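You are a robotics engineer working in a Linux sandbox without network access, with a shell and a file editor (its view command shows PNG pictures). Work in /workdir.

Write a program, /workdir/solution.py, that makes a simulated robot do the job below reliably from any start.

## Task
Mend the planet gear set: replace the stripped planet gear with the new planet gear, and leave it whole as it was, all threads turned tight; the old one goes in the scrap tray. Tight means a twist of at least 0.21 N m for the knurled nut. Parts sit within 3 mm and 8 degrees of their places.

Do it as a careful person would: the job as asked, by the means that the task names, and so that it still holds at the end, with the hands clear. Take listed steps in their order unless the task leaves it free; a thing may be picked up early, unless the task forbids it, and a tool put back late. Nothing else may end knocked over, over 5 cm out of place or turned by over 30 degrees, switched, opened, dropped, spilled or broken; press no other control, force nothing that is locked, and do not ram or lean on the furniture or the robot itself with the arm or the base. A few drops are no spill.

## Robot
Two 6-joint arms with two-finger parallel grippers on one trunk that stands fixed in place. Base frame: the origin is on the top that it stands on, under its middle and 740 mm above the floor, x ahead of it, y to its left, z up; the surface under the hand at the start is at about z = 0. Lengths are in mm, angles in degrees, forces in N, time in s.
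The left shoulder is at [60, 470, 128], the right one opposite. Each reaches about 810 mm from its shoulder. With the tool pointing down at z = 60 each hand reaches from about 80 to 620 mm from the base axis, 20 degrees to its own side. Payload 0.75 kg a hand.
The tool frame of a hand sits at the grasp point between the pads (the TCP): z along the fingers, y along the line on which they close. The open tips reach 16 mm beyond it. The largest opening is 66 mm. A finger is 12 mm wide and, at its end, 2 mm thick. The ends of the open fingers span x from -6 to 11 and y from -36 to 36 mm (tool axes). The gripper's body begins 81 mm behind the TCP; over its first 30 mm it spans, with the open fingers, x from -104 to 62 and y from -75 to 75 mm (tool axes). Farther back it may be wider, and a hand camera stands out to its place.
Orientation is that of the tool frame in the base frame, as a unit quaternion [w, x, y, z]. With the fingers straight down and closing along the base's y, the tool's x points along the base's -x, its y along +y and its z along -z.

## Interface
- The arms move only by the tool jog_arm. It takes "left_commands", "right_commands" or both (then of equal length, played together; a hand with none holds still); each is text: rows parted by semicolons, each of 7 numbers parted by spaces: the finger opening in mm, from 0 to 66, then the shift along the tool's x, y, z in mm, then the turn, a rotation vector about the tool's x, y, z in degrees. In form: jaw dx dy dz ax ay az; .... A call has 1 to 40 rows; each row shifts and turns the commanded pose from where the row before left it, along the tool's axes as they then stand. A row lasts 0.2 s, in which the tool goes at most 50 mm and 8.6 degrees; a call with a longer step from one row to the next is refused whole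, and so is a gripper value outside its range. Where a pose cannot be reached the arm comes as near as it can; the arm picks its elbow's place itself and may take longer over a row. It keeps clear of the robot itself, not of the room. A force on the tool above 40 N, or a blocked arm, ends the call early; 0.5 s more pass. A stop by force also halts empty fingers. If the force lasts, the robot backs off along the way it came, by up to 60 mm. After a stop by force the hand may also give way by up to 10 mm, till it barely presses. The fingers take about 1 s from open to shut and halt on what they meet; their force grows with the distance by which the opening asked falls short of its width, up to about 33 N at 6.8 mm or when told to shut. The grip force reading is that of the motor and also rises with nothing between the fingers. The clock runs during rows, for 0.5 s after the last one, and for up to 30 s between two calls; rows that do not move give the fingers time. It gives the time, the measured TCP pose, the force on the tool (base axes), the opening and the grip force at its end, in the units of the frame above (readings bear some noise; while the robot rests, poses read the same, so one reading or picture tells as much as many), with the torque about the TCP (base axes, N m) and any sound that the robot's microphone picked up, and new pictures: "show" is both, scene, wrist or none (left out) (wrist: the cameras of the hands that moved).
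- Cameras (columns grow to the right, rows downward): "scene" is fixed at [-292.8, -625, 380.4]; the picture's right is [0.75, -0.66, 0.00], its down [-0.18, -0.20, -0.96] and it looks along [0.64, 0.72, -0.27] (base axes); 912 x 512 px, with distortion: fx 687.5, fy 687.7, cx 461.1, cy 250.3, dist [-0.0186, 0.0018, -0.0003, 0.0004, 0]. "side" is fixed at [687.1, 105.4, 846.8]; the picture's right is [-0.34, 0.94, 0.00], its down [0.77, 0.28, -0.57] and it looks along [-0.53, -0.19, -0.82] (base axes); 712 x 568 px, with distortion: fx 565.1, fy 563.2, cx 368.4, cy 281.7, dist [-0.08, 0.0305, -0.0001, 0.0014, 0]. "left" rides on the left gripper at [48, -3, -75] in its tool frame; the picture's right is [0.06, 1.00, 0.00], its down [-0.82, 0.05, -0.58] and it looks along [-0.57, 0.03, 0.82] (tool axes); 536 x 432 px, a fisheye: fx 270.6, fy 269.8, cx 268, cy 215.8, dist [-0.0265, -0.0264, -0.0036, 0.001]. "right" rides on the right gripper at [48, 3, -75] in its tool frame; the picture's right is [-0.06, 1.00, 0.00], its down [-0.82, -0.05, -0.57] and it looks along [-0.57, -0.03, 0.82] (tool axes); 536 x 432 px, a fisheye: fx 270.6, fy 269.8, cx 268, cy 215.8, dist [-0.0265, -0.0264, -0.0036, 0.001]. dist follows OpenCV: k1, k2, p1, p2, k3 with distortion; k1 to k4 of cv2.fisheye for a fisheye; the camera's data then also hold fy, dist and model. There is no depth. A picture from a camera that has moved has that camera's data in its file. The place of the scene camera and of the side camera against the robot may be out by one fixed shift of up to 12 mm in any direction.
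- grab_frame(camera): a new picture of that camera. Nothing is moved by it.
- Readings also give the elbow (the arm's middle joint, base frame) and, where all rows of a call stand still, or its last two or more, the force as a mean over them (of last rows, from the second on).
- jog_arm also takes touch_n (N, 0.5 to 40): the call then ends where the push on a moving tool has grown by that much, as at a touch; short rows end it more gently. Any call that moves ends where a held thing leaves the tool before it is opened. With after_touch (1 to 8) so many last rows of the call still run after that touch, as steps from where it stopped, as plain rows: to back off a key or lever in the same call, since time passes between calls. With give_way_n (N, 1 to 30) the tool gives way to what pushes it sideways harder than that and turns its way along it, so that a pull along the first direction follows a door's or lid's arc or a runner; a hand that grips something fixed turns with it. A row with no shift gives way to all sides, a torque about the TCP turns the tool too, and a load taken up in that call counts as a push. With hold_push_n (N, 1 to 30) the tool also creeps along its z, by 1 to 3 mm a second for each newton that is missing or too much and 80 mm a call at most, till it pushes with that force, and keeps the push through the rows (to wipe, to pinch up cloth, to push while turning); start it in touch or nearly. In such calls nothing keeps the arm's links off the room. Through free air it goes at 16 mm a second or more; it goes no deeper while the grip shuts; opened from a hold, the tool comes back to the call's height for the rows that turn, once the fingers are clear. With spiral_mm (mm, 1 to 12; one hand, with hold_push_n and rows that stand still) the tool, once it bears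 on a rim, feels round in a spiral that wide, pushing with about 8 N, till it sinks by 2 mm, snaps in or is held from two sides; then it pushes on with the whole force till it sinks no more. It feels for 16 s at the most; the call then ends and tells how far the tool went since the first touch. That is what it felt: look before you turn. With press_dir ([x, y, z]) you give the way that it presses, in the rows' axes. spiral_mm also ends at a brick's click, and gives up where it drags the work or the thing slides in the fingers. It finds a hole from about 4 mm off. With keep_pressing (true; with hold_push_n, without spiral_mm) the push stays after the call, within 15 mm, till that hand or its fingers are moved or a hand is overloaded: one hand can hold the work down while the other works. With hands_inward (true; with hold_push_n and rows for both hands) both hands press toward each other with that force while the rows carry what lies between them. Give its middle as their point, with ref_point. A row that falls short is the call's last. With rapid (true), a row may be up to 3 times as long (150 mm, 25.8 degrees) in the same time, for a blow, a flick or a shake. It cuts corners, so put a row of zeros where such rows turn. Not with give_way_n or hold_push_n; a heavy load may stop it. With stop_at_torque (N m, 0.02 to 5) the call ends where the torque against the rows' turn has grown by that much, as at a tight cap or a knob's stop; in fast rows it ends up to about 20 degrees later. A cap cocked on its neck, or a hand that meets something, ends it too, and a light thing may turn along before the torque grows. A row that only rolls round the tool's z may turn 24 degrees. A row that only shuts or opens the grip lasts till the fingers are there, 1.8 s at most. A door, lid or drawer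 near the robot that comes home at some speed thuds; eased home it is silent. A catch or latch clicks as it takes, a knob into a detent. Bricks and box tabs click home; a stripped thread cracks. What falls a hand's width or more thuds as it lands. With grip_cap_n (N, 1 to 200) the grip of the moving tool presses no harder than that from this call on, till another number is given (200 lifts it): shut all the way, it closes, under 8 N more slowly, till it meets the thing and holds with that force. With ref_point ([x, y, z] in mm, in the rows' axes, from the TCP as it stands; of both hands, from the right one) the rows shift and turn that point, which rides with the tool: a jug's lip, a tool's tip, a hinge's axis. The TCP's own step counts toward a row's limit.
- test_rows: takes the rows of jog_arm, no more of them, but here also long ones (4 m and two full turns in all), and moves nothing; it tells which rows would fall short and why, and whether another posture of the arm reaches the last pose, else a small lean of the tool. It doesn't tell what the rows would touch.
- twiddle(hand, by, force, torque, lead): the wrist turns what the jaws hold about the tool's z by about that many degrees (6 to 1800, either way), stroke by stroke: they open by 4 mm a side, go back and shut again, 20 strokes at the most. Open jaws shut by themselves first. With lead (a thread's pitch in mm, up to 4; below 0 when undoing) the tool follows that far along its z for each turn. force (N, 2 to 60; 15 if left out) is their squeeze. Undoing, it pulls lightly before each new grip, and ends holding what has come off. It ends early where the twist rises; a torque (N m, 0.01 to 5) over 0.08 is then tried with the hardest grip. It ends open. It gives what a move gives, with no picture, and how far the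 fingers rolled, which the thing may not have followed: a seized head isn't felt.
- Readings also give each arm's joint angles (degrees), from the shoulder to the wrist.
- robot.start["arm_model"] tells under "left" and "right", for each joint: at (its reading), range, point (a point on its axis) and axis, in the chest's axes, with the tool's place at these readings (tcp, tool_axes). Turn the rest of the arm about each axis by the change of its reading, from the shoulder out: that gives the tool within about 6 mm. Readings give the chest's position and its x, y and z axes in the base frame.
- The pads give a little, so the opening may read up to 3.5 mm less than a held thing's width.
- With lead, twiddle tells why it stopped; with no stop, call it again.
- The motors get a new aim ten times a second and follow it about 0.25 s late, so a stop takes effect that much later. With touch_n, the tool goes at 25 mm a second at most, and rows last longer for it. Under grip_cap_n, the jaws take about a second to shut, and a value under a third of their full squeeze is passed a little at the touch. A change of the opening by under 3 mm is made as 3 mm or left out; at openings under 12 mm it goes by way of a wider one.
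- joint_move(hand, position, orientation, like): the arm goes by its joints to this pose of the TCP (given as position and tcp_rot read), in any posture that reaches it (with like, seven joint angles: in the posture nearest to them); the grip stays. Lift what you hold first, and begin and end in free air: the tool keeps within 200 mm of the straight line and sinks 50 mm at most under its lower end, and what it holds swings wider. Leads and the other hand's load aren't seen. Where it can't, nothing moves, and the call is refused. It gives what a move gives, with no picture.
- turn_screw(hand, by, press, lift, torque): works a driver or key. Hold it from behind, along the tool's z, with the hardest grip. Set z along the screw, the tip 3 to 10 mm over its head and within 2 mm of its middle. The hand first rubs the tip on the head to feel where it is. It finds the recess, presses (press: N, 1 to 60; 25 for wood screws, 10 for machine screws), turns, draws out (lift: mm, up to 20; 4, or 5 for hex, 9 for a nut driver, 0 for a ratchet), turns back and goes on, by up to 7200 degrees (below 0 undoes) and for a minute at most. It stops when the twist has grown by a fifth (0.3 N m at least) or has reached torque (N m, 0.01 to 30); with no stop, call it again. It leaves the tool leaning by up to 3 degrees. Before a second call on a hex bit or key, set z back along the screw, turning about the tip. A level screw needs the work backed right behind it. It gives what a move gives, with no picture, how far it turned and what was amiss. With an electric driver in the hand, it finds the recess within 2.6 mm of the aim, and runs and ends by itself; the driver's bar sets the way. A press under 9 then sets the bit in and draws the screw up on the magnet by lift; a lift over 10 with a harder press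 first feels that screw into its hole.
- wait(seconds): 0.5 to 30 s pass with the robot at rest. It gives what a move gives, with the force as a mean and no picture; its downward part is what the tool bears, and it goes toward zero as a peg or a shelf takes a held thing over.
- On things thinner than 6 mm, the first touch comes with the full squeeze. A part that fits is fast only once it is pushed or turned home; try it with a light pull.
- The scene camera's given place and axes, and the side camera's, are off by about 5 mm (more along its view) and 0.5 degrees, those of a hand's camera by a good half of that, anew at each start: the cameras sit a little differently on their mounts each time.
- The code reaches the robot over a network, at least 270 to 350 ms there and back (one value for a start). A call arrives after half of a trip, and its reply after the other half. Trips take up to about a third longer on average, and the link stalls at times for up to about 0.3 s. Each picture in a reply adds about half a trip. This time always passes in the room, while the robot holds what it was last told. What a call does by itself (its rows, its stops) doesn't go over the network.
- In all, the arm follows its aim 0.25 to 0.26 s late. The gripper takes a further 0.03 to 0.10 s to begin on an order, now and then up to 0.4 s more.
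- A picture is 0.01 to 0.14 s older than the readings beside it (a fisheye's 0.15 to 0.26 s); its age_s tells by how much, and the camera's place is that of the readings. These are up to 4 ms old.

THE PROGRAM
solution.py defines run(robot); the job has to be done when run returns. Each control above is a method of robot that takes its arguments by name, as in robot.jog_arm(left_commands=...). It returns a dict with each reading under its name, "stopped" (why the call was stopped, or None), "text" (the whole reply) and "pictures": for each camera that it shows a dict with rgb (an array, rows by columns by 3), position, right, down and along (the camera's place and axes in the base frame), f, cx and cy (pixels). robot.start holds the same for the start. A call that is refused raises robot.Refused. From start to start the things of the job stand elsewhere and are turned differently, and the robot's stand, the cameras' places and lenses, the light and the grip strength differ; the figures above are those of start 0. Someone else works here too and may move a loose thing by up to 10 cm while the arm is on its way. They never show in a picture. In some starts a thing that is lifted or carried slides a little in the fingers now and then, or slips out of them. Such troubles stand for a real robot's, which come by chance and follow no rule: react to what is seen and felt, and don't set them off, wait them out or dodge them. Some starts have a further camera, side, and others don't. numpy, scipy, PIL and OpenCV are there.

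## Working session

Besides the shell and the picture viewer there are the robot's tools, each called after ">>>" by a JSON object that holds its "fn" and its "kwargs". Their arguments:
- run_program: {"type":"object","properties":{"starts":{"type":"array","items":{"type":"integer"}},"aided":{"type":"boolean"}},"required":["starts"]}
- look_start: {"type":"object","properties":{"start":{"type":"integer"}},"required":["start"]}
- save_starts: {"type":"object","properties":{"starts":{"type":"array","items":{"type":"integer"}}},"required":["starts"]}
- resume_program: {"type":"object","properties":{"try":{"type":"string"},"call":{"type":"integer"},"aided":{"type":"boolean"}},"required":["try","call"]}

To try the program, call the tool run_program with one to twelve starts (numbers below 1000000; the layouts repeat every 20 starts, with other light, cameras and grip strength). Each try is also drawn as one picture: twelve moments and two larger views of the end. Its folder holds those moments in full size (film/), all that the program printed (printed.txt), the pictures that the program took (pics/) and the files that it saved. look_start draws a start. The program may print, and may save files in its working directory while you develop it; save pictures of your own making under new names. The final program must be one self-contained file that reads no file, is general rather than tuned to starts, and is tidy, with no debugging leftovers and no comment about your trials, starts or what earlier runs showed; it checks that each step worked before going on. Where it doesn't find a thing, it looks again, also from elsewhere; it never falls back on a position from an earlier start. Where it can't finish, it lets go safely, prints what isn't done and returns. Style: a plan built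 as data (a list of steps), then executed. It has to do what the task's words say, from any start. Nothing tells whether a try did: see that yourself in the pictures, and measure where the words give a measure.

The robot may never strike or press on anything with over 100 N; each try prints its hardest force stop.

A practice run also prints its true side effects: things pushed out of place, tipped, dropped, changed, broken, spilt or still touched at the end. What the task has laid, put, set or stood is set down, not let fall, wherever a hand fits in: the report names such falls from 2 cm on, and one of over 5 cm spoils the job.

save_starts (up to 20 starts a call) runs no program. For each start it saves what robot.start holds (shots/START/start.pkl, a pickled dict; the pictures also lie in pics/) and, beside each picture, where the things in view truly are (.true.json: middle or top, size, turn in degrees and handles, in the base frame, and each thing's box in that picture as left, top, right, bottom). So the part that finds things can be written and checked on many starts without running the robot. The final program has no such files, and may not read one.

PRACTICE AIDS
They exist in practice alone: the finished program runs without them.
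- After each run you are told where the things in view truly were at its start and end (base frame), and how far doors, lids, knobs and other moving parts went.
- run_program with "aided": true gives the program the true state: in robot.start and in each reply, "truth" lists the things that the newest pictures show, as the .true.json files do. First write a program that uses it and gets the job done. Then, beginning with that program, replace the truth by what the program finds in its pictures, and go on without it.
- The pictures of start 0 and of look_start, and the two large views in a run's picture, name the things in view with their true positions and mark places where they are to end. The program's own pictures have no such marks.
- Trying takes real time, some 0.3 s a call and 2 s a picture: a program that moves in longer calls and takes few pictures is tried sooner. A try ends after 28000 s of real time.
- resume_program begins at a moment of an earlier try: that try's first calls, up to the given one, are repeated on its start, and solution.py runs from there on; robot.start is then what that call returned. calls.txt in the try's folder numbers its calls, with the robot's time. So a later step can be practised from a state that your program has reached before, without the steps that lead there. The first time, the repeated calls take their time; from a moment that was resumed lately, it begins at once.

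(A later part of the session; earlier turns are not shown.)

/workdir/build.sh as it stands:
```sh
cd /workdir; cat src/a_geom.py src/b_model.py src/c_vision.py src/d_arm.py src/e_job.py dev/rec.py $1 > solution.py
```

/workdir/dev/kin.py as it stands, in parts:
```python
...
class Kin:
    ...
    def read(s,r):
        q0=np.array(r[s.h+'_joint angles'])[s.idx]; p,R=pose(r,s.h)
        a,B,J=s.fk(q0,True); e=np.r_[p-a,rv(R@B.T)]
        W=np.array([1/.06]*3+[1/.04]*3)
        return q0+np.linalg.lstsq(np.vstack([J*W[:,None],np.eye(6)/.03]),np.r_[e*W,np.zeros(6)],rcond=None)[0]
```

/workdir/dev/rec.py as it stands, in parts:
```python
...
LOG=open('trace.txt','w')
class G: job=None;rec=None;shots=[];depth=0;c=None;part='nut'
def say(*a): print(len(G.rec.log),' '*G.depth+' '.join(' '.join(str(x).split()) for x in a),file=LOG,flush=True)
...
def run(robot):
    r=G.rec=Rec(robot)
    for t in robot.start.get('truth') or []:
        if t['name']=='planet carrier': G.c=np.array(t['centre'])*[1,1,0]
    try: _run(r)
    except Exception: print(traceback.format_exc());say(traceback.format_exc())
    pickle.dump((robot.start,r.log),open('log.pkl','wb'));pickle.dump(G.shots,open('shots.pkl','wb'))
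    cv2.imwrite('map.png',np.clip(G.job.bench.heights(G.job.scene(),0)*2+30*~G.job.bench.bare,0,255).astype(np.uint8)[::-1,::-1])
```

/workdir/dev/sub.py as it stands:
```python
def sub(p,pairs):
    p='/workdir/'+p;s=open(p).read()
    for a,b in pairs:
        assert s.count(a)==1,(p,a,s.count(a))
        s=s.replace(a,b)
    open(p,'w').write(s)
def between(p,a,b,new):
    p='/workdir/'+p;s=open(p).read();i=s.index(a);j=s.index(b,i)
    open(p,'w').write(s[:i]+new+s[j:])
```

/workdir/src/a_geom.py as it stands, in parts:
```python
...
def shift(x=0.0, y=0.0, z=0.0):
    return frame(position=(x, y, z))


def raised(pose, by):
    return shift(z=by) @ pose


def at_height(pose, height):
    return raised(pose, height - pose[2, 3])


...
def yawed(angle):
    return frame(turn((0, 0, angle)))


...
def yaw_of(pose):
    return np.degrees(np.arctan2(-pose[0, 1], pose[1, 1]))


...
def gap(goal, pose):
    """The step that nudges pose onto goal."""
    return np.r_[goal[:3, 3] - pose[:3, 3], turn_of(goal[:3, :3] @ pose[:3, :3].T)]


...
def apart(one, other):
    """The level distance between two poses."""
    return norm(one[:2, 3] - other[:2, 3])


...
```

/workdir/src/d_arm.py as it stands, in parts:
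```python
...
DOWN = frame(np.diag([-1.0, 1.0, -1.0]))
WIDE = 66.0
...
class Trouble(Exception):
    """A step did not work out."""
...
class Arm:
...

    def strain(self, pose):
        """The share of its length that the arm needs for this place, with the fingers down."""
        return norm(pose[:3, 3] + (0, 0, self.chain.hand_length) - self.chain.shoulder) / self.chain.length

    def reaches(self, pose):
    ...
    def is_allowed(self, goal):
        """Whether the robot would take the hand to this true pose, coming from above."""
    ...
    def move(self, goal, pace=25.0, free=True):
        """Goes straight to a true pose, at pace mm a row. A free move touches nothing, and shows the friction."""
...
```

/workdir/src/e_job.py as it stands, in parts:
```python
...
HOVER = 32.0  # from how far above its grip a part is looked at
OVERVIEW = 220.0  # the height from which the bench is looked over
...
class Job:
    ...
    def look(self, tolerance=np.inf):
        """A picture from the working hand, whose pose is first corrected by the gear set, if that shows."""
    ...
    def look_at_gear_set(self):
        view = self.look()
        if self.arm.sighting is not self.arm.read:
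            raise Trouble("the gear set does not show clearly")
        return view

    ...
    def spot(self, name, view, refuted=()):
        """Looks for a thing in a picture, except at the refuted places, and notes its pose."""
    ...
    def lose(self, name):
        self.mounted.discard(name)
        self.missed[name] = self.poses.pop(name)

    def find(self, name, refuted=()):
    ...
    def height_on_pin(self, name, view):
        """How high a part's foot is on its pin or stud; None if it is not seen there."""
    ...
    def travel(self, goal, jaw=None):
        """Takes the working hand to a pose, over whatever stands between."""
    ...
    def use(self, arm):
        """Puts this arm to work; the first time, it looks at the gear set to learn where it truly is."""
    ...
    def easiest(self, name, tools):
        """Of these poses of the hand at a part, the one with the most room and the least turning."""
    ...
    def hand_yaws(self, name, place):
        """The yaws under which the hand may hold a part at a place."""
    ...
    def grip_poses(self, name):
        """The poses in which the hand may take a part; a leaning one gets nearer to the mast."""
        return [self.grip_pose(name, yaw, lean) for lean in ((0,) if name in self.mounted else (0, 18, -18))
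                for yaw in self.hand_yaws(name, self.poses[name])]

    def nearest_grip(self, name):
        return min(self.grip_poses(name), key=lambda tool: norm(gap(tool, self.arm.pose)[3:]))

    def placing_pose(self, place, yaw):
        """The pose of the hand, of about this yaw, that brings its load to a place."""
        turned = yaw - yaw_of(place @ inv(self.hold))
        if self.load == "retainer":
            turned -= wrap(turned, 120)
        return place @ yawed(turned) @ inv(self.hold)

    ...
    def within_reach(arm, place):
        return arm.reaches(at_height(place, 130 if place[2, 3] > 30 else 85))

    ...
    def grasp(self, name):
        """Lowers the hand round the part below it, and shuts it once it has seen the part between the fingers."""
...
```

```bash
cd /workdir && sed -n 1,340p src/e_job.py
```

```text
# ---------------------------------------------------------------- the bench

class Bench:
    """A map of where the bench top was seen bare, and of how high things may stand elsewhere."""

    CELL, CORNER = 3.0, np.array([-150.0, -600.0])

    def __init__(self):
        self.cells = self.CORNER + self.CELL * np.moveaxis(np.indices((290, 400)), 0, -1)
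        self.bare = np.zeros(self.cells.shape[:2], bool)
        self.red = np.zeros(self.bare.shape, np.float32)  # 1 where the tray was last seen, -1 where the bench was

    def pixels(self, view, height):
        return view.pixels(np.dstack([self.cells, np.full(self.bare.shape, height)]))

    def update(self, view, scene):
        eye = view.pose[:3, 3]
        slant = norm(self.cells - eye[:2], axis=2) / eye[2]
        pixels = self.pixels(view, 0)
        green = view.sample(pixels, view.tinted("green")) > 0
        covered = view.shows(pixels) & ~green & (slant < 0.7) & self.bare
        if covered.any():
            covered[covered] = view.trace(pixels[covered], scene)[0] < 0
        self.bare = (self.bare | green & (slant < 2)) & ~binary_opening(covered, np.ones((5, 5)))

    def clear(self, pose, radius):
        self.bare |= norm(self.cells - pose[:2, 3], axis=2) < radius

    def tray(self, view):
        """The tray's pose, from the red in this picture and in earlier ones; None if too little of it has shown."""
        red, green = (view.sample(self.pixels(view, TRAY_RIM[2]), view.tinted(tint)) > 0 for tint in ("red", "green"))
        self.red[red], self.red[green] = 1, -1
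        around, best = self.cells[:71, :71] - self.cells[35, 35], (0.4, None)
        for yaw in range(-90, 90, 5):
            inside = (abs(around @ yawed(yaw)[:2, :2]) < TRAY_RIM[:2]).all(2)
            cover = cv2.filter2D(self.red, -1, inside / inside.sum(), borderType=cv2.BORDER_CONSTANT)
            if cover.max() > best[0]:
                best = (cover.max(), shift(*self.cells[cover > cover.max() - 0.02].mean(0)) @ yawed(yaw))
        return best[1]

    def heights(self, scene, margin):
        """The height of what stands within margin mm of each cell. What is unknown may rise as a steep ramp."""
        known = np.where(norm(self.cells, axis=2) < 52, 130.0, 0.0)
        for shape, pose in scene:
            near = norm(self.cells - pose[:2, 3], axis=2) < shape.radius + self.CELL
            eye = pose[:3, 3] + (0, 0, 1e4)
            rays = unit(np.c_[self.cells[near], np.zeros(near.sum())] - eye)
            reach = shape.hit(carry(inv(pose), eye), rays @ pose[:3, :3])[0]
            known[near] = np.maximum(known[near], eye[2] + reach * rays[:, 2])
        unknown = binary_opening(~self.bare & (maximum_filter(known, 7) == 0), np.ones((5, 5)))
        ahead = self.cells[..., 0]
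        run = ahead - np.maximum.accumulate(np.where(unknown, self.CORNER[0], ahead))
        ramps = np.minimum(2 * run, 8 * self.CELL * distance_transform_edt(unknown)).clip(0, 270)
        disc = cv2.getStructuringElement(cv2.MORPH_ELLIPSE, (2 * int(margin / self.CELL) + 1,) * 2)
        return cv2.dilate(np.maximum(known, ramps), disc)

    def under(self, grid, points):
        index = np.clip(np.round((points[..., :2] - self.CORNER) / self.CELL), 0, np.subtract(grid.shape, 1))
        return grid[tuple(np.moveaxis(index.astype(int), -1, 0))]

    def depth(self, heights, points):
        """How deep the deepest of these points lies in what stands on the bench."""
        return (self.under(heights, points) - points[..., 2]).max()


# ---------------------------------------------------------------- the job

SPARE = 14.0  # how much wider than a part the fingers open
HOVER = 32.0  # from how far above its grip a part is looked at
OVERVIEW = 220.0  # the height from which the bench is looked over
MAST_BERTH = 130.0  # how far the hand keeps from the robot's mast
SEATED = 3.3  # how far above its seat a seated part may seem to be
STROKE = 290.0  # the turn of one stroke on the nut
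TIGHT = 0.29  # the twist to be read in N m: the 0.21 that is asked, the wrist's own friction and a margin


class Job:
    """What is known of the things, and what the arms can do with them."""

    def __init__(self, robot):
        self.robot, self.bench = robot, Bench()
        self.arms = [Arm(robot, hand) for hand in ("left", "right")]
        self.arm = None  # the arm at work; the other one is parked
        self.poses, self.seats = {}, {}
        self.mounted = set()  # what is on the carrier
        self.missed = {}  # where the things that have gone missing last were
        self.load = None  # the part in the fingers
        self.first_hold = self.hold = None  # its pose in the tool frame when gripped, and as last seen
        self.retainer_grip = 60.0  # the hand's yaw against the retainer; kept, it goes back the way round it was

    def scene(self, without=()):
        return [(LOOKS[name].shape, pose) for name, pose in self.poses.items() if name not in without]

    def in_tray(self, pose):
        return "tray" in self.poses and (abs((inv(self.poses["tray"]) @ pose)[:2, 3]) < TRAY_FLOOR[:2]).all()

    # ------------------------------------------------------------ looking

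    def look(self, tolerance=np.inf):
        """A picture from the working hand, whose pose is first corrected by the gear set, if that shows."""
        arm = self.arm
        view, tool = arm.view(), arm.pose
        if self.load:
            self.poses[self.load] = tool @ self.hold
        landmarks = sorted(self.mounted - {"nut", "collar", self.load})
        if not landmarks or arm.mount is None:
            return view

        def edges_at(pose):
            return view.edges([(LOOKS[name].shape, pose @ inv(tool) @ self.poses[name]) for name in landmarks],
                              self.scene(without=landmarks))

        doubt = spread([25] * 3 + [6] * 3)
        fit = view.align(edges_at, tool, tool, doubt)
        if fit.support < 0.65 and (arm.sighting is None or fit.count > 100):
            span, yaws = (70, (-10, -5, 0, 5, 10)) if arm.sighting is None else (12, (-2, 0, 2))
            start = view.search(edges_at(tool), tool, span, yaws, (-span / 6, 0, span / 6))
            fit = view.align(edges_at, start, tool, doubt, (8, 6, 4, 3, 2.5, 2))
        self.fit = fit  # DEV
        seen = tool @ inv(fit.pose) @ tool
        if fit.support > 0.62 and fit.count > 150 and norm(gap(seen, tool)[:3]) < tolerance:
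            arm.learn(seen, fit.covariance)
            view.pose = arm.pose @ arm.mount
        if self.load:
            self.poses[self.load] = arm.pose @ self.hold
        if arm.sighting is not None:
            self.bench.update(view, self.scene())
        return view

    def look_at_gear_set(self):
        view = self.look()
        if self.arm.sighting is not self.arm.read:
            raise Trouble("the gear set does not show clearly")
        return view

    def look_over(self, place, roll):
        """A picture from high over a place, or from as near to it as the arm gets."""
        arm = self.arm
        goal = shift(*place[:2, 3], OVERVIEW) @ yawed(arm.heading(place))
        while arm.strain(goal) > 0.94:
            goal = goal @ shift(x=-5)
        self.travel(goal @ yawed(roll) @ DOWN, WIDE)
        return self.look()

    def outlooks(self, near):
        """Pictures from ever more places, beginning over the given one."""
        if near is not None:
            for roll in (0, 120, -120):
                yield self.look_over(near, roll)
        for camera in ("side", "scene"):
            if camera in self.robot.start["pictures"]:
                yield View(self.robot.grab_frame(camera=camera)["pictures"][camera])
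        for y in (-70, -240, 70, 240):
            self.use(min(self.arms, key=lambda arm: arm.strain(shift(200, y))))
            for roll in (-120, 0, 120):
                yield self.look_over(shift(200, y), roll)

    def sightings(self, name, view):
        """The poses in which a picture seems to show a thing, or None for each try; first where it should be."""
        looks, others = LOOKS[name], self.scene(without=[name])
        if name == "tray":
            yield self.bench.tray(view)
            return
        last, solid = self.poses.get(name, self.missed.get(name, np.eye(4))), self.scene(without=[name, "tray"])
        guesses = [shift(x, y, TRAY_FLOOR[2] * self.in_tray(shift(x, y))) @ yawed(yaw_of(last))
                   for x, y in view.patches(looks, solid)]
        if name in self.poses:
            guesses = [last] * int(tilt_of(last) < 45) + sorted(guesses, key=lambda guess: apart(guess, last) > 30)
        for guess in guesses:
            if name in self.missed and name != "retainer":
                yield view.upended(looks, guess, solid)
            yield view.recognise(looks, guess, 10 + 0.6 * looks.shape.radius * (guess is not last), others)
        if name in self.missed and name == "retainer":
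            yield view.recognise(looks, self.seats[name], 60, others)

    def spot(self, name, view, refuted=()):
        """Looks for a thing in a picture, except at the refuted places, and notes its pose."""
        for pose in self.sightings(name, view):
            if pose is not None and all(apart(pose, place) > 20 for place in refuted):
                self.poses[name] = pose
                self.bench.clear(pose, min(LOOKS[name].shape.radius + 10, 60))
                return True
        return False

    def lose(self, name):
        self.mounted.discard(name)
        self.missed[name] = self.poses.pop(name)

    def find(self, name, refuted=()):
        if name in self.poses:
            return self.poses[name]
        over_pin = name in self.missed and name in PARTS and apart(self.missed[name], self.seats[name]) < 15
        for view in self.outlooks(self.missed.get(name)):
            if over_pin and self.height_on_pin(name, view) or self.spot(name, view, refuted):
                return self.poses[name]
        raise Trouble(f"the {name} is nowhere to be seen")

    def height_on_pin(self, name, view):
        """How high a part's foot is on its pin or stud; None if it is not seen there."""
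        looks, others, part, seat = LOOKS[name], self.scene(without=[name]), PARTS[name], self.seats[name]

        def edges_at(pose):
            return view.edges([(looks.shape, pose)], others)

        if name == "retainer":
            seat = view.search(edges_at(seat), seat, 0, range(-60, 60, 2), (0, 6))
        fits = [view.align(edges_at, start, start, spread((0.3, 0.3, 3, 1, 1, 1)), (4, 2.5, 2))
                for start in (at_height(seat, z) for z in np.arange(part.seat, min(part.entry, part.seat + 16), 3))]
        fit = max(fits, key=lambda f: f.support * f.count / (f.count + 10))
        self.pinfit = fit, view.likeness(looks, fit.pose, others)  # DEV
        if fit.support < 0.5 or apart(fit.pose, seat) > 2.5 or view.likeness(looks, fit.pose, others) < 0.3:
            return None
        self.poses[name] = at_height(seat, fit.pose[2, 3])
        self.mounted.add(name)
        return fit.pose[2, 3]

    def watch_load(self, view):
        """Notes how the part now sits in the fingers."""
        name, tool = self.load, self.arm.pose
        others = self.scene(without=[name])
        fit = view.align(lambda pose: view.edges([(LOOKS[name].shape, pose)], others), tool @ self.hold,
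                         tool @ self.first_hold, spread((1.5, 0.4, 1.7, 0.5, 2, 2), tool), (8, 6, 4, 2.5, 2))
        self.loadfit = fit  # DEV
        if fit.support < 0.35 or not self.grips(name):
            raise Trouble(f"the {name} does not sit in the fingers as it should")
        self.poses[name], self.hold = fit.pose, inv(tool) @ fit.pose
        if tilt_of(self.hold) < 2.5:
            self.hold = inv(DOWN) @ levelled(DOWN @ self.hold)

    def grips(self, name):
        return self.arm.jaw == 0 and abs(self.arm.opening - PARTS[name].width) < 3.5

    # ------------------------------------------------------------ moving

    def bulk(self, opening):
        """Points on the underside of the hand and of its load, in tool axes."""
        if self.load:
            shape = LOOKS[self.load].shape
            return np.r_[hand_points(opening), carry(self.hold, shape.points[::3] * (1, 1, 0))]
        return hand_points(opening)

    def travel(self, goal, jaw=None):
        """Takes the working hand to a pose, over whatever stands between."""
        arm, start = self.arm, self.arm.pose
        heights = self.bench.heights(self.scene(without=[self.load]), margin=9)
        points = np.concatenate([carry(inv(levelled(pose) @ DOWN) @ pose, self.bulk(opening))
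                                 for pose, opening in ((start, arm.opening), (goal, jaw or arm.opening))])
        ends = [(*pose[:2, 3], arm.heading(pose) + arm.roll_at(pose)) for pose in (start, goal)]
        way = np.linspace(*ends, 2 + int(norm(np.subtract(*ends)) / 6))
        safe = min(OVERVIEW, 9 + max(self.bench.depth(heights, carry(shift(x, y) @ yawed(yaw) @ DOWN, points))
                                     for x, y, yaw in way))
        off_mast = norm(way[:, :2], axis=1)
        if off_mast.min() < MAST_BERTH and len(way) > 5:
            safe = OVERVIEW
        if start[2, 3] < safe - 3:
            arm.move(at_height(start, safe), pace=15)
        arm.jaw = arm.jaw if jaw is None else jaw
        if off_mast.min() < min(MAST_BERTH, off_mast[0], off_mast[-1]) - 5:
            arm.move(shift(220, way[:, 1].mean(), OVERVIEW) @ yawed(way[:, 2].mean()) @ DOWN)
        if goal[2, 3] < safe - 3:
            arm.move(at_height(goal, safe))
        arm.move(goal, pace=15 if goal[2, 3] < safe - 3 else 25)

    def park(self, arm):
        goal = shift(230, 300 * np.sign(arm.chain.shoulder[1]), 250) @ DOWN
        if arm is self.arm:
            self.travel(goal, WIDE)
            self.arm = None
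        else:
            arm.move(goal)

    def use(self, arm):
        """Puts this arm to work; the first time, it looks at the gear set to learn where it truly is."""
        if self.arm not in (None, arm):
            self.park(self.arm)
        self.arm = arm
        for roll in (0, 60, -60):
            if arm.sighting is None and self.mounted:
                self.look_over(self.poses["carrier"], roll)
        if arm.sighting is None and self.mounted:
            raise Trouble(f"the {arm.hand} hand cannot make out the gear set")

    def easiest(self, name, tools):
        """Of these poses of the hand at a part, the one with the most room and the least turning."""
        arm, points = self.arm, hand_points(PARTS[name].width + SPARE)
        tight, roomy = (self.bench.heights(self.scene(without=[name]), margin) for margin in (3, 15))

        def cost(tool):
            depths = [max(0, self.bench.depth(heights, carry(tool, points))) for heights in (tight, roomy)]
            roll = arm.roll_at(tool)
            other_grip = name == "retainer" and name not in self.mounted and tool is not tools[0]
            return (1e4 * (abs(roll) > ROLL_LIMIT) + 100 * depths[0] + 5 * depths[1] + 300 * other_grip
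                    + 10 * tilt_of(tool) + (abs(roll) + abs(roll - arm.roll_at(arm.pose))) / 10)

        for tool in sorted(tools, key=cost):
            if arm.is_allowed(tool):
                return tool
        raise Trouble(f"the hand has no room at the {name}")

    def hand_yaws(self, name, place):
        """The yaws under which the hand may hold a part at a place."""
        if name == "retainer":
            return [yaw_of(place) + self.retainer_grip + angle for angle in PIN_ANGLES]
        if PARTS[name] is GEAR and norm(gap(place, self.seats[name])[:3]) < 20:
            inward = bearing(self.poses["carrier"][:2, 3] - place[:2, 3])
            return [min((inward + turned for turned in (0, 25, -25)),
                        key=lambda yaw: abs(wrap(yaw - self.arm.heading(place))) > ROLL_LIMIT)]
        return range(0, 360, 15) if tilt_of(place) < 45 else [yaw_of(place), yaw_of(place) + 180]

    def grip_pose(self, name, yaw, lean=0):
        part, pose, half = PARTS[name], self.poses[name], LOOKS[name].shape.height / 2
        tips = carry(pose, (0, 0, half)) + (0, 0, part.tips - half - tilt_of(pose) / 25 + abs(lean) / 10)
        return shift(*tips) @ yawed(yaw) @ pitched(lean) @ shift(part.offset, 0, TIP) @ DOWN

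    def grip_poses(self, name):
        """The poses in which the hand may take a part; a leaning one gets nearer to the mast."""
        return [self.grip_pose(name, yaw, lean) for lean in ((0,) if name in self.mounted else (0, 18, -18))
                for yaw in self.hand_yaws(name, self.poses[name])]

    def nearest_grip(self, name):
        return min(self.grip_poses(name), key=lambda tool: norm(gap(tool, self.arm.pose)[3:]))

    def placing_pose(self, place, yaw):
        """The pose of the hand, of about this yaw, that brings its load to a place."""
        turned = yaw - yaw_of(place @ inv(self.hold))
        if self.load == "retainer":
            turned -= wrap(turned, 120)
        return place @ yawed(turned) @ inv(self.hold)

    def placing_yaw(self, place):
        return yaw_of(self.easiest(self.load, [self.placing_pose(place, yaw)
                                               for yaw in self.hand_yaws(self.load, place)]))

    @staticmethod
    def within_reach(arm, place):
        return arm.reaches(at_height(place, 130 if place[2, 3] > 30 else 85))

    def room(self, name, height=0):
        """For each cell of the bench, how far it is to anything higher than that, this part aside."""
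        return self.bench.CELL * distance_transform_edt(self.bench.heights(self.scene(without=[name]), 0) <= height)
```

```bash
cd /workdir && sed -n 340,700p src/e_job.py
```

```text
        return self.bench.CELL * distance_transform_edt(self.bench.heights(self.scene(without=[name]), 0) <= height)

    def free_place(self, name, arms):
        """A roomy place on the bench near the gear set, which these arms reach with ease."""
        cells, room, elbow = self.bench.cells, self.room(name) - LOOKS[name].shape.radius, self.room(name, 110)
        cost = norm(cells - self.poses["carrier"][:2, 3], axis=2) - 4 * room.clip(max=45) - 20 * elbow.clip(max=105)
        cost[(room < 16) | (elbow < 80) | (cells[..., 0] < 70)] = np.inf
        for arm in arms:
            distance = norm(cells - arm.chain.shoulder[:2], axis=2)
            cost += np.where(abs(distance - 390) < 160, 0.5 * np.maximum(distance - 430, 0), np.inf)
        if cost.min() == np.inf:
            raise Trouble(f"there is no room on the bench for the {name}")
        return shift(*cells.reshape(-1, 2)[cost.argmin()])

    # ------------------------------------------------------------ handling

    def shut_on(self, name):
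        self.arm.set_jaw(0)
        if not self.grips(name):
            raise Trouble(f"the fingers did not get hold of the {name}")
        self.load, self.hold = name, inv(self.arm.pose) @ self.poses[name]
        self.hold[1, 3] = 0
        if tilt_of(self.poses[name]) > 45:
            # A part on its rim gets a make-believe foot, such that it is set down aslant and tips onto its face.
            shape, slant = LOOKS[name].shape, 38 if self.arm.pose[2, 0] > 0.1 else -38
            middle = carry(self.hold, (0, 0, shape.height / 2))
            self.hold = shift(*middle) @ pitched(slant) @ shift(z=shape.radius + 9) @ DOWN
        self.first_hold = self.hold

    def let_go(self):
        arm, name, self.load = self.arm, self.load, None
        if name:
            self.poses[name] = levelled(arm.pose @ self.hold)
            if not self.grips(name):
                self.lose(name)
        arm.relax()
        arm.set_jaw(min(WIDE, max(arm.opening, 20) + SPARE))
        arm.move(raised(arm.pose, np.clip(OVERVIEW - arm.pose[2, 3], 0, HOVER)), pace=10)

    def comes_up(self, goal, extra=0.0):
        """Raises the hand, aiming up to extra mm beyond; says whether it got there and the carrier stayed down."""
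        arm = self.arm
        arm.move(goal, pace=4, free=False)
        lag = min(gap(goal, arm.pose)[2], extra)
        if lag > 3.5:
            arm.move(raised(goal, lag), pace=4, free=False)
        self.look(tolerance=2.5)
        return arm.sighting is arm.read and gap(goal, arm.pose)[2] < 4.5

    def draw_off(self, name):
        """Draws the held part up till it is clear of its pin or stud. The carrier only stands in its base."""
        arm, start = self.arm, self.arm.pose
        rise = max(PARTS[name].entry + 6 - (start @ self.hold)[2, 3], 1)
        stages = np.linspace(0, rise, int(np.ceil(rise / 10)) + 1)[1:]
        for _ in range(3):
            if all(self.comes_up(raised(start, stage), extra=6) for stage in stages):
                self.mounted.discard(name)
                return
            arm.move(start, pace=4, free=False)
        raise Trouble(f"the {name} sticks")

    def hover_over(self, name, destination):
        """Brings the hand best suited to take a part there over that part, following it if it has been moved."""
        refuted = []
        for _ in range(7):
            pose = self.find(name, refuted[1:])
            arms = [arm for arm in self.arms if self.within_reach(arm, pose)]
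            if arms:
                self.use(min(arms, key=lambda arm: max(arm.strain(pose), arm.strain(destination))
                             - 0.05 * (arm is self.arm) - self.within_reach(arm, destination)))
                self.travel(raised(self.easiest(name, self.grip_poses(name)), HOVER), WIDE)
            if not arms or not (self.height_on_pin(name, self.look_at_gear_set()) if name in self.mounted
                                else self.spot(name, self.look(), refuted[1:])):
                self.lose(name)
                refuted.append(pose)
            elif norm(gap(raised(self.nearest_grip(name), HOVER), self.arm.pose)) < 13:
                return
        raise Trouble(f"the {name} is not where it seems to be")

    def grasp(self, name):
        """Lowers the hand round the part below it, and shuts it once it has seen the part between the fingers."""
        arm = self.arm
        arm.jaw = PARTS[name].width + SPARE
        arm.move(raised(self.nearest_grip(name), 18), pace=8)
        arm.settle(self.nearest_grip(name))
        view = self.look()
        if name not in self.mounted and tilt_of(self.poses[name]) < 45:
            self.missed.pop(name, None)
            if not self.spot(name, view):
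                self.lose(name)
        if name not in self.poses or not arm.is_at(self.nearest_grip(name), 5):
            raise Trouble(f"the {name} is not between the fingers")
        if not arm.is_at(self.nearest_grip(name), 1.2):
            arm.settle(self.nearest_grip(name))
        if name == "retainer":
            self.retainer_grip = yaw_of(self.nearest_grip(name)) - yaw_of(self.poses[name])
        self.shut_on(name)

    def pick_up(self, name, destination):
        self.hover_over(name, destination)
        if name == "nut" and name in self.mounted:
            self.unscrew()
        else:
            self.grasp(name)
        if name in self.mounted:
            self.draw_off(name)
        else:
            self.arm.move(raised(self.arm.pose, 10), pace=5, free=False)

    def set_down(self, place, yaw):
        name = self.load
        self.arm.move(raised(self.placing_pose(place, yaw), -2.5), pace=5, free=False)
        if (self.arm.pose @ self.hold)[2, 3] > place[2, 3] + 7:
            raise Trouble(f"the {name} does not get down to its place")
        self.let_go()
        self.poses[name] = at_height(self.poses.get(name, place), place[2, 3])
        if not self.spot(name, self.look()):
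            self.lose(name)
            raise Trouble(f"the {name} does not lie where it was put")

    def lay_down(self, arms):
        """Sets the load down on the bench, within reach of these arms."""
        name = self.load
        for _ in range(3):
            place = self.free_place(name, arms) @ yawed(yaw_of(self.arm.pose @ self.hold))
            yaw = self.placing_yaw(place)
            self.travel(raised(self.placing_pose(place, yaw), 22))
            self.look()
            if self.bench.under(self.room(name), place[:3, 3]) > LOOKS[name].shape.radius + 10:
                return self.set_down(place, yaw)
        raise Trouble(f"there is no room on the bench for the {name}")

    def fetch(self, name, destination):
        """Gets a part squarely into a hand that reaches the destination, by way of the bench if need be."""
        for _ in range(4):
            self.pick_up(name, destination)
            reaches = self.within_reach(self.arm, destination)
            if reaches and tilt_of(self.hold) < 10:
                return
            self.lay_down([self.arm] if reaches else self.arms)
        raise Trouble(f"the {name} cannot be gripped squarely")

    def slide_on(self, name, yaw, depth, slack):
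        """Brings the load over its pin or stud and lowers it till its foot is within slack of that depth."""
        arm, seat, entry = self.arm, self.seats[name], PARTS[name].entry

        def over(height):
            return self.placing_pose(at_height(seat, height), yaw)

        def sinks_to(height):
            for x, y, twist in ((0, 0, 0), (1.5, 0, 2), (-1.5, 0, -2), (0, 1.5, 4), (0, -1.5, -4)):
                arm.move(nudged(over(height - 3), np.r_[x, y, 0, 0, 0, twist]), pace=3, free=False)
                if (arm.pose @ self.hold)[2, 3] < height + slack:
                    return True
            return False

        self.travel(over(entry + 12))
        for _ in range(4):
            for height, within in ((entry + 6, 3), (entry + 2, 1)):
                self.watch_load(self.look_at_gear_set())
                if tilt_of(self.hold) > 10:
                    raise Trouble(f"the {name} has tipped in the fingers")
                arm.settle(over(height), within)
            steps = np.linspace(entry, depth, int(np.ceil((entry - depth) / 7)) + 1)[1:]
            if apart(arm.pose, over(entry)) < 2 and all(sinks_to(height) for height in steps):
                return
            arm.move(at_height(arm.pose, over(entry + 12)[2, 3]), pace=5, free=False)
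        raise Trouble(f"the {name} does not go on")

    # ------------------------------------------------------------ the nut

    def grip_nut(self, roll, tips):
        """Takes the nut on the stud anew, with the wrist rolled so far; gives the height of its foot."""
        arm, part = self.arm, PARTS["nut"]
        yaw = arm.heading(self.seats["nut"]) + roll
        if self.load:
            self.load = None
            arm.set_jaw(part.width + SPARE)
        arm.jaw = part.width + SPARE
        arm.roll(roll - arm.roll_at(arm.pose))
        height = self.height_on_pin("nut", self.look_at_gear_set())
        if height is None:
            raise Trouble("the nut is not on the stud")
        grip = raised(self.grip_pose("nut", yaw), tips - part.tips)
        if arm.pose[2, 3] > grip[2, 3] + 22:
            arm.move(raised(grip, 16), pace=8)
        if not arm.is_at(grip, 1.1):
            arm.settle(grip)
        self.shut_on("nut")
        arm.relax()
        return height

    def unscrew(self):
        """Undoes the nut stroke by stroke. Once it should be off the thread, it is tried with a light pull."""
        arm, rise, level = self.arm, THREAD_PITCH * STROKE / 360, PARTS["nut"].seat
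        for _ in range(14):
            seen = self.grip_nut(-STROKE / 2, 1)
            level = np.clip(level, seen - 1.7, seen + 0.2) + rise
            arm.roll(20, 2.5, pace=4)
            arm.roll(STROKE - 20, rise)
            if level > THREAD_START:
                self.hold = self.first_hold = shift(z=self.hold[2, 3]) @ DOWN
                start = arm.pose
                if self.comes_up(raised(start, 8)):
                    return
                arm.move(start, pace=3, free=False)
                arm.relax()
        raise Trouble("the nut does not come off")

    def run_down(self):
        """Turns the nut down the thread till it meets the collar."""
        for _ in range(14):
            near = self.grip_nut(STROKE / 2, -1) < PARTS["nut"].seat + SEATED
            free = self.arm.roll(-STROKE, -THREAD_PITCH * STROKE / 360 - 3, 6 if near else 20, stop_at_torque=0.15)
            if near and not free:
                return
        raise Trouble("the nut does not run down its thread")

    # ------------------------------------------------------------ the steps

    def survey(self):
        for arm in self.arms:
            self.park(arm)
        carrier = at_height(self.find("gear set"), 0)
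        pins = [carrier @ shift(x, y, GEAR.seat) for x, y in PINS]
        self.seats = {name: at_height(carrier, part.seat) for name, part in PARTS.items()}
        self.poses = {"carrier": carrier, **dict(zip(("new gear", "second gear", "third gear"), pins)),
                      **{name: self.seats[name] for name in ("retainer", "collar", "nut")}}
        self.mounted = set(self.poses)
        self.use(min(self.arms, key=lambda arm: arm.strain(carrier)))
        views = [self.look_over(carrier, roll) for roll in (135, 45, -45, -135)]
        face = np.c_[15 * round_about(np.arange(40.0)), np.full(40, 14)]
        brown = [np.mean([view.sample(view.pixels(carry(pin, face)), view.tinted(*LOOKS["old gear"].tints))
                          for view in views]) for pin in pins]
        if sorted(brown)[2] < sorted(brown)[1] + 0.25:
            raise Trouble("the stripped gear cannot be told from the others")
        del self.poses["new gear"]
        self.poses.update(zip(("second gear", "third gear", "old gear"), (pins[k] for k in np.argsort(brown))))
        self.seats["old gear"] = self.seats["new gear"] = self.poses["old gear"]
        self.mounted = set(self.poses)
        for name in ("tray", "new gear"):
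            if not any(self.spot(name, view) for view in views):
                self.find(name)

    def take_off(self, name):
        if self.find(name)[2, 3] > 6:
            self.pick_up(name, self.free_place(name, []))
            self.lay_down([self.arm])

    def scrap(self, name):
        tray = self.find("tray")
        if self.in_tray(self.find(name)):
            return
        self.fetch(name, tray)
        for height in (150, 60, 60, 60):
            place = at_height(self.poses["tray"], TRAY_FLOOR[2])
            yaw = self.placing_yaw(place)
            self.travel(raised(self.placing_pose(place, yaw), height))
            if not self.spot("tray", self.look()):
                self.lose("tray")
                break
            if height < 100 and apart(place, self.poses["tray"]) < 7:
                return self.set_down(place, yaw)
        raise Trouble("the tray is not where it seems to be")

    def put_on(self, name):
        self.fetch(name, self.seats[name])
        self.slide_on(name, self.placing_yaw(self.seats[name]), PARTS[name].seat, slack=2)
        self.let_go()
        height = self.height_on_pin(name, self.look_at_gear_set())
        if height is None or height > PARTS[name].seat + SEATED or abs(gap(self.poses[name], self.seats[name])[5]) > 7:
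            raise Trouble(f"the {name} is not on its seat")
        self.poses[name] = self.seats[name]

    def screw_on(self):
        seat = self.seats["nut"]
        self.fetch("nut", seat)
        self.slide_on("nut", self.arm.heading(seat) + STROKE / 2, THREAD_START, slack=7)
        self.mounted.add("nut")
        self.arm.roll(-STROKE, -1)
        self.run_down()

    def tighten(self):
        """Turns the nut on in small steps, till several readings have shown it tight."""
        if self.grip_nut(20, -3) > PARTS["nut"].seat + SEATED:
            raise Trouble("the nut jams on its thread")
        firm = 0
        for _ in range(25):
            self.arm.roll(-2, rest=3)
            firm += self.arm.twist > TIGHT
            if firm == 4:
                return self.let_go()
        raise Trouble("the nut does not get tight")

    def withdraw(self):
        if self.arm:
            self.park(self.arm)

    def unload(self):
        if self.load and self.load not in self.mounted and self.grips(self.load):
            self.lay_down([self.arm])

    def release(self):
        if self.arm:
            self.let_go()


Step = namedtuple("Step", "words action things", defaults=((),))
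PLAN = [
    Step("find the gear set, the scrap tray and the new gear", Job.survey),
    Step("unscrew the nut", Job.take_off, ("nut",)),
    Step("take the collar off", Job.take_off, ("collar",)),
    Step("take the retainer off", Job.take_off, ("retainer",)),
    Step("put the stripped gear in the scrap tray", Job.scrap, ("old gear",)),
    Step("put the new gear on its pin", Job.put_on, ("new gear",)),
    Step("put the retainer back", Job.put_on, ("retainer",)),
    Step("put the collar back", Job.put_on, ("collar",)),
    Step("screw the nut on", Job.screw_on),
    Step("turn the nut tight", Job.tighten),
    Step("take the hands clear", Job.withdraw),
]
REMEDIES = [Step("lay down what the hand holds", Job.unload), Step("free the hand", Job.release)]
ATTEMPTS = 5


def succeeds(job, step, remedies=()):
    """Tries a step a few times, with the remedies after each failure."""
    for _ in range(ATTEMPTS):
        try:
            step.action(job, *step.things)
            return True
        except (Trouble, job.robot.Refused) as trouble:
            print(f"Trouble when trying to {step.words}: {trouble}")
        for remedy in remedies:
            succeeds(job, remedy)
    return False


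def run(robot):
    job = Job(robot)
    for index, step in enumerate(PLAN):
        if not succeeds(job, step, REMEDIES):
            succeeds(job, PLAN[-1])
            print("Not done: " + "; ".join(step.words for step in PLAN[index:]) + ".")
            return
    print("The gear set is mended.")
```

```bash
cd /workdir && cp -r src bak/src_025 && cat dev/sub.py && cat > /tmp/e.py <<'EOF'
exec(open('dev/sub.py').read())
sub('dev/rec.py',[("""        if t['name']=='planet carrier': G.c=np.array(t['centre'])*[1,1,0]
""","""        if t['name'] in ('planet carrier','knurled nut'): G.c=np.array(t['centre'])*[1,1,0]
"""),("c=None;part","c=np.zeros(3);part")])
sub('src/d_arm.py',[('''    def strain(self, pose):
        """The share of its length that the arm needs for this place, with the fingers down."""
        return norm(pose[:3, 3] + (0, 0, self.chain.hand_length) - self.chain.shoulder) / self.chain.length
''','''    def span(self, pose):
        """From the shoulder to the wrist, when the hand is at this place with the fingers down."""
        return pose[:3, 3] + gap(self.read, self.pose)[:3] + (0, 0, self.chain.hand_length) - self.chain.shoulder

    def strain(self, pose):
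        """The share of its length that the arm needs for this place."""
        return norm(self.span(pose)) / self.chain.length

    def aloft(self, pose, height):
        """The pose raised to this height, or as far toward it as the arm gets."""
        x, y, z = self.span(pose)
        headroom = np.sqrt(max((0.965 * self.chain.length) ** 2 - x * x - y * y, 0)) - z
        return raised(pose, max(0, min(height - pose[2, 3], headroom)))
''')])
sub('src/e_job.py',[('''        off_mast = norm(way[:, :2], axis=1)
''','''        off_mast = norm(way[:, :2] + gap(arm.read, start)[:2], axis=1)
'''),
("arm.move(at_height(start, safe), pace=15)","arm.move(arm.aloft(start, safe), pace=15)"),
("arm.move(shift(220, way[:, 1].mean(), OVERVIEW) @ yawed(way[:, 2].mean()) @ DOWN)","arm.move(arm.aloft(shift(220, way[:, 1].mean(), 150) @ yawed(way[:, 2].mean()) @ DOWN, OVERVIEW))"),
("arm.move(at_height(goal, safe))","arm.move(arm.aloft(goal, safe))"),
('''            if pose is not None and all(apart(pose, place) > 20 for place in refuted):
''','''            if pose is not None and norm(pose[:2, 3]) > MAST + 13 and all(apart(pose, p) > 20 for p in refuted):
'''),
("known = np.where(norm(self.cells, axis=2) < 52, 130.0, 0.0)","known = np.where(norm(self.cells, axis=2) < MAST, 130.0, 0.0)"),
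('''# ---------------------------------------------------------------- the bench

class''','''# ---------------------------------------------------------------- the bench

MAST = 52.0  # the radius of the foot of the robot's mast


class'''),
('''        """Of these poses of the hand at a part, the one with the most room and the least turning."""''','''        """Of these poses of the hand at a part, the one with the most room and the least turning, or None."""'''),
('''        for tool in sorted(tools, key=cost):
            if arm.is_allowed(tool):
                return tool
        raise Trouble(f"the hand has no room at the {name}")
''','''        return next(filter(arm.is_allowed, sorted(tools, key=cost)), None)
'''),
('''        return yaw_of(self.easiest(self.load, [self.placing_pose(place, yaw)
                                               for yaw in self.hand_yaws(self.load, place)]))
''','''        tool = self.easiest(self.load, [self.placing_pose(place, yaw) for yaw in self.hand_yaws(self.load, place)])
        if tool is None:
            raise Trouble(f"the hand has no room to put the {self.load} down")
        return yaw_of(tool)
'''),
])
between('src/e_job.py','    def hover_over(','    def grasp(','''    def visit(self, name, destination):
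        """Brings the hand best suited to take a part there over that part; says whether any hand can take it."""
        pose = self.poses[name]
        arms = sorted((arm for arm in self.arms if self.within_reach(arm, pose)),
                      key=lambda arm: max(arm.strain(pose), arm.strain(destination))
                      - 0.05 * (arm is self.arm) - self.within_reach(arm, destination))
        for arm in arms:
            self.use(arm)
            tool = self.easiest(name, self.grip_poses(name))
            if tool is not None:
                self.travel(raised(tool, HOVER), WIDE)
                return True
        return False

    def hover_over(self, name, destination):
        """Gets a hand over a part and sees it there, following it if it has been moved."""
        refuted = []
        for _ in range(7):
            pose = self.find(name, refuted[1:])
            if not self.visit(name, destination) or not (
                    self.height_on_pin(name, self.look_at_gear_set()) if name in self.mounted
                    else self.spot(name, self.look(), refuted[1:])):
                self.lose(name)
                refuted.append(pose)
            elif norm(gap(raised(self.nearest_grip(name), HOVER), self.arm.pose)) < 13:
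                return
        raise Trouble(f"no hand can get at the {name}")

''')
EOF
python /tmp/e.py && grep -n "def visit" -A36 src/e_job.py && sh build.sh && python -c "import solution"
```

```text
def sub(p,pairs):
    p='/workdir/'+p;s=open(p).read()
    for a,b in pairs:
        assert s.count(a)==1,(p,a,s.count(a))
        s=s.replace(a,b)
    open(p,'w').write(s)
def between(p,a,b,new):
    p='/workdir/'+p;s=open(p).read();i=s.index(a);j=s.index(b,i)
    open(p,'w').write(s[:i]+new+s[j:])
403:    def visit(self, name, destination):
404-        """Brings the hand best suited to take a part there over that part; says whether any hand can take it."""
405-        pose = self.poses[name]
406-        arms = sorted((arm for arm in self.arms if self.within_reach(arm, pose)),
407-                      key=lambda arm: max(arm.strain(pose), arm.strain(destination))
408-                      - 0.05 * (arm is self.arm) - self.within_reach(arm, destination))
409-        for arm in arms:
410-            self.use(arm)
411-            tool = self.easiest(name, self.grip_poses(name))
412-            if tool is not None:
413-                self.travel(raised(tool, HOVER), WIDE)
414-                return True
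415-        return False
416-
417-    def hover_over(self, name, destination):
418-        """Gets a hand over a part and sees it there, following it if it has been moved."""
419-        refuted = []
420-        for _ in range(7):
421-            pose = self.find(name, refuted[1:])
422-            if not self.visit(name, destination) or not (
423-                    self.height_on_pin(name, self.look_at_gear_set()) if name in self.mounted
424-                    else self.spot(name, self.look(), refuted[1:])):
425-                self.lose(name)
426-                refuted.append(pose)
427-            elif norm(gap(raised(self.nearest_grip(name), HOVER), self.arm.pose)) < 13:
428-                return
429-        raise Trouble(f"no hand can get at the {name}")
430-
431-    def grasp(self, name):
432-        """Lowers the hand round the part below it, and shuts it once it has seen the part between the fingers."""
433-        arm = self.arm
434-        arm.jaw = PARTS[name].width + SPARE
435-        arm.move(raised(self.nearest_grip(name), 18), pace=8)
436-        arm.settle(self.nearest_grip(name))
437-        view = self.look()
438-        if name not in self.mounted and tilt_of(self.poses[name]) < 45:
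439-            self.missed.pop(name, None)
```

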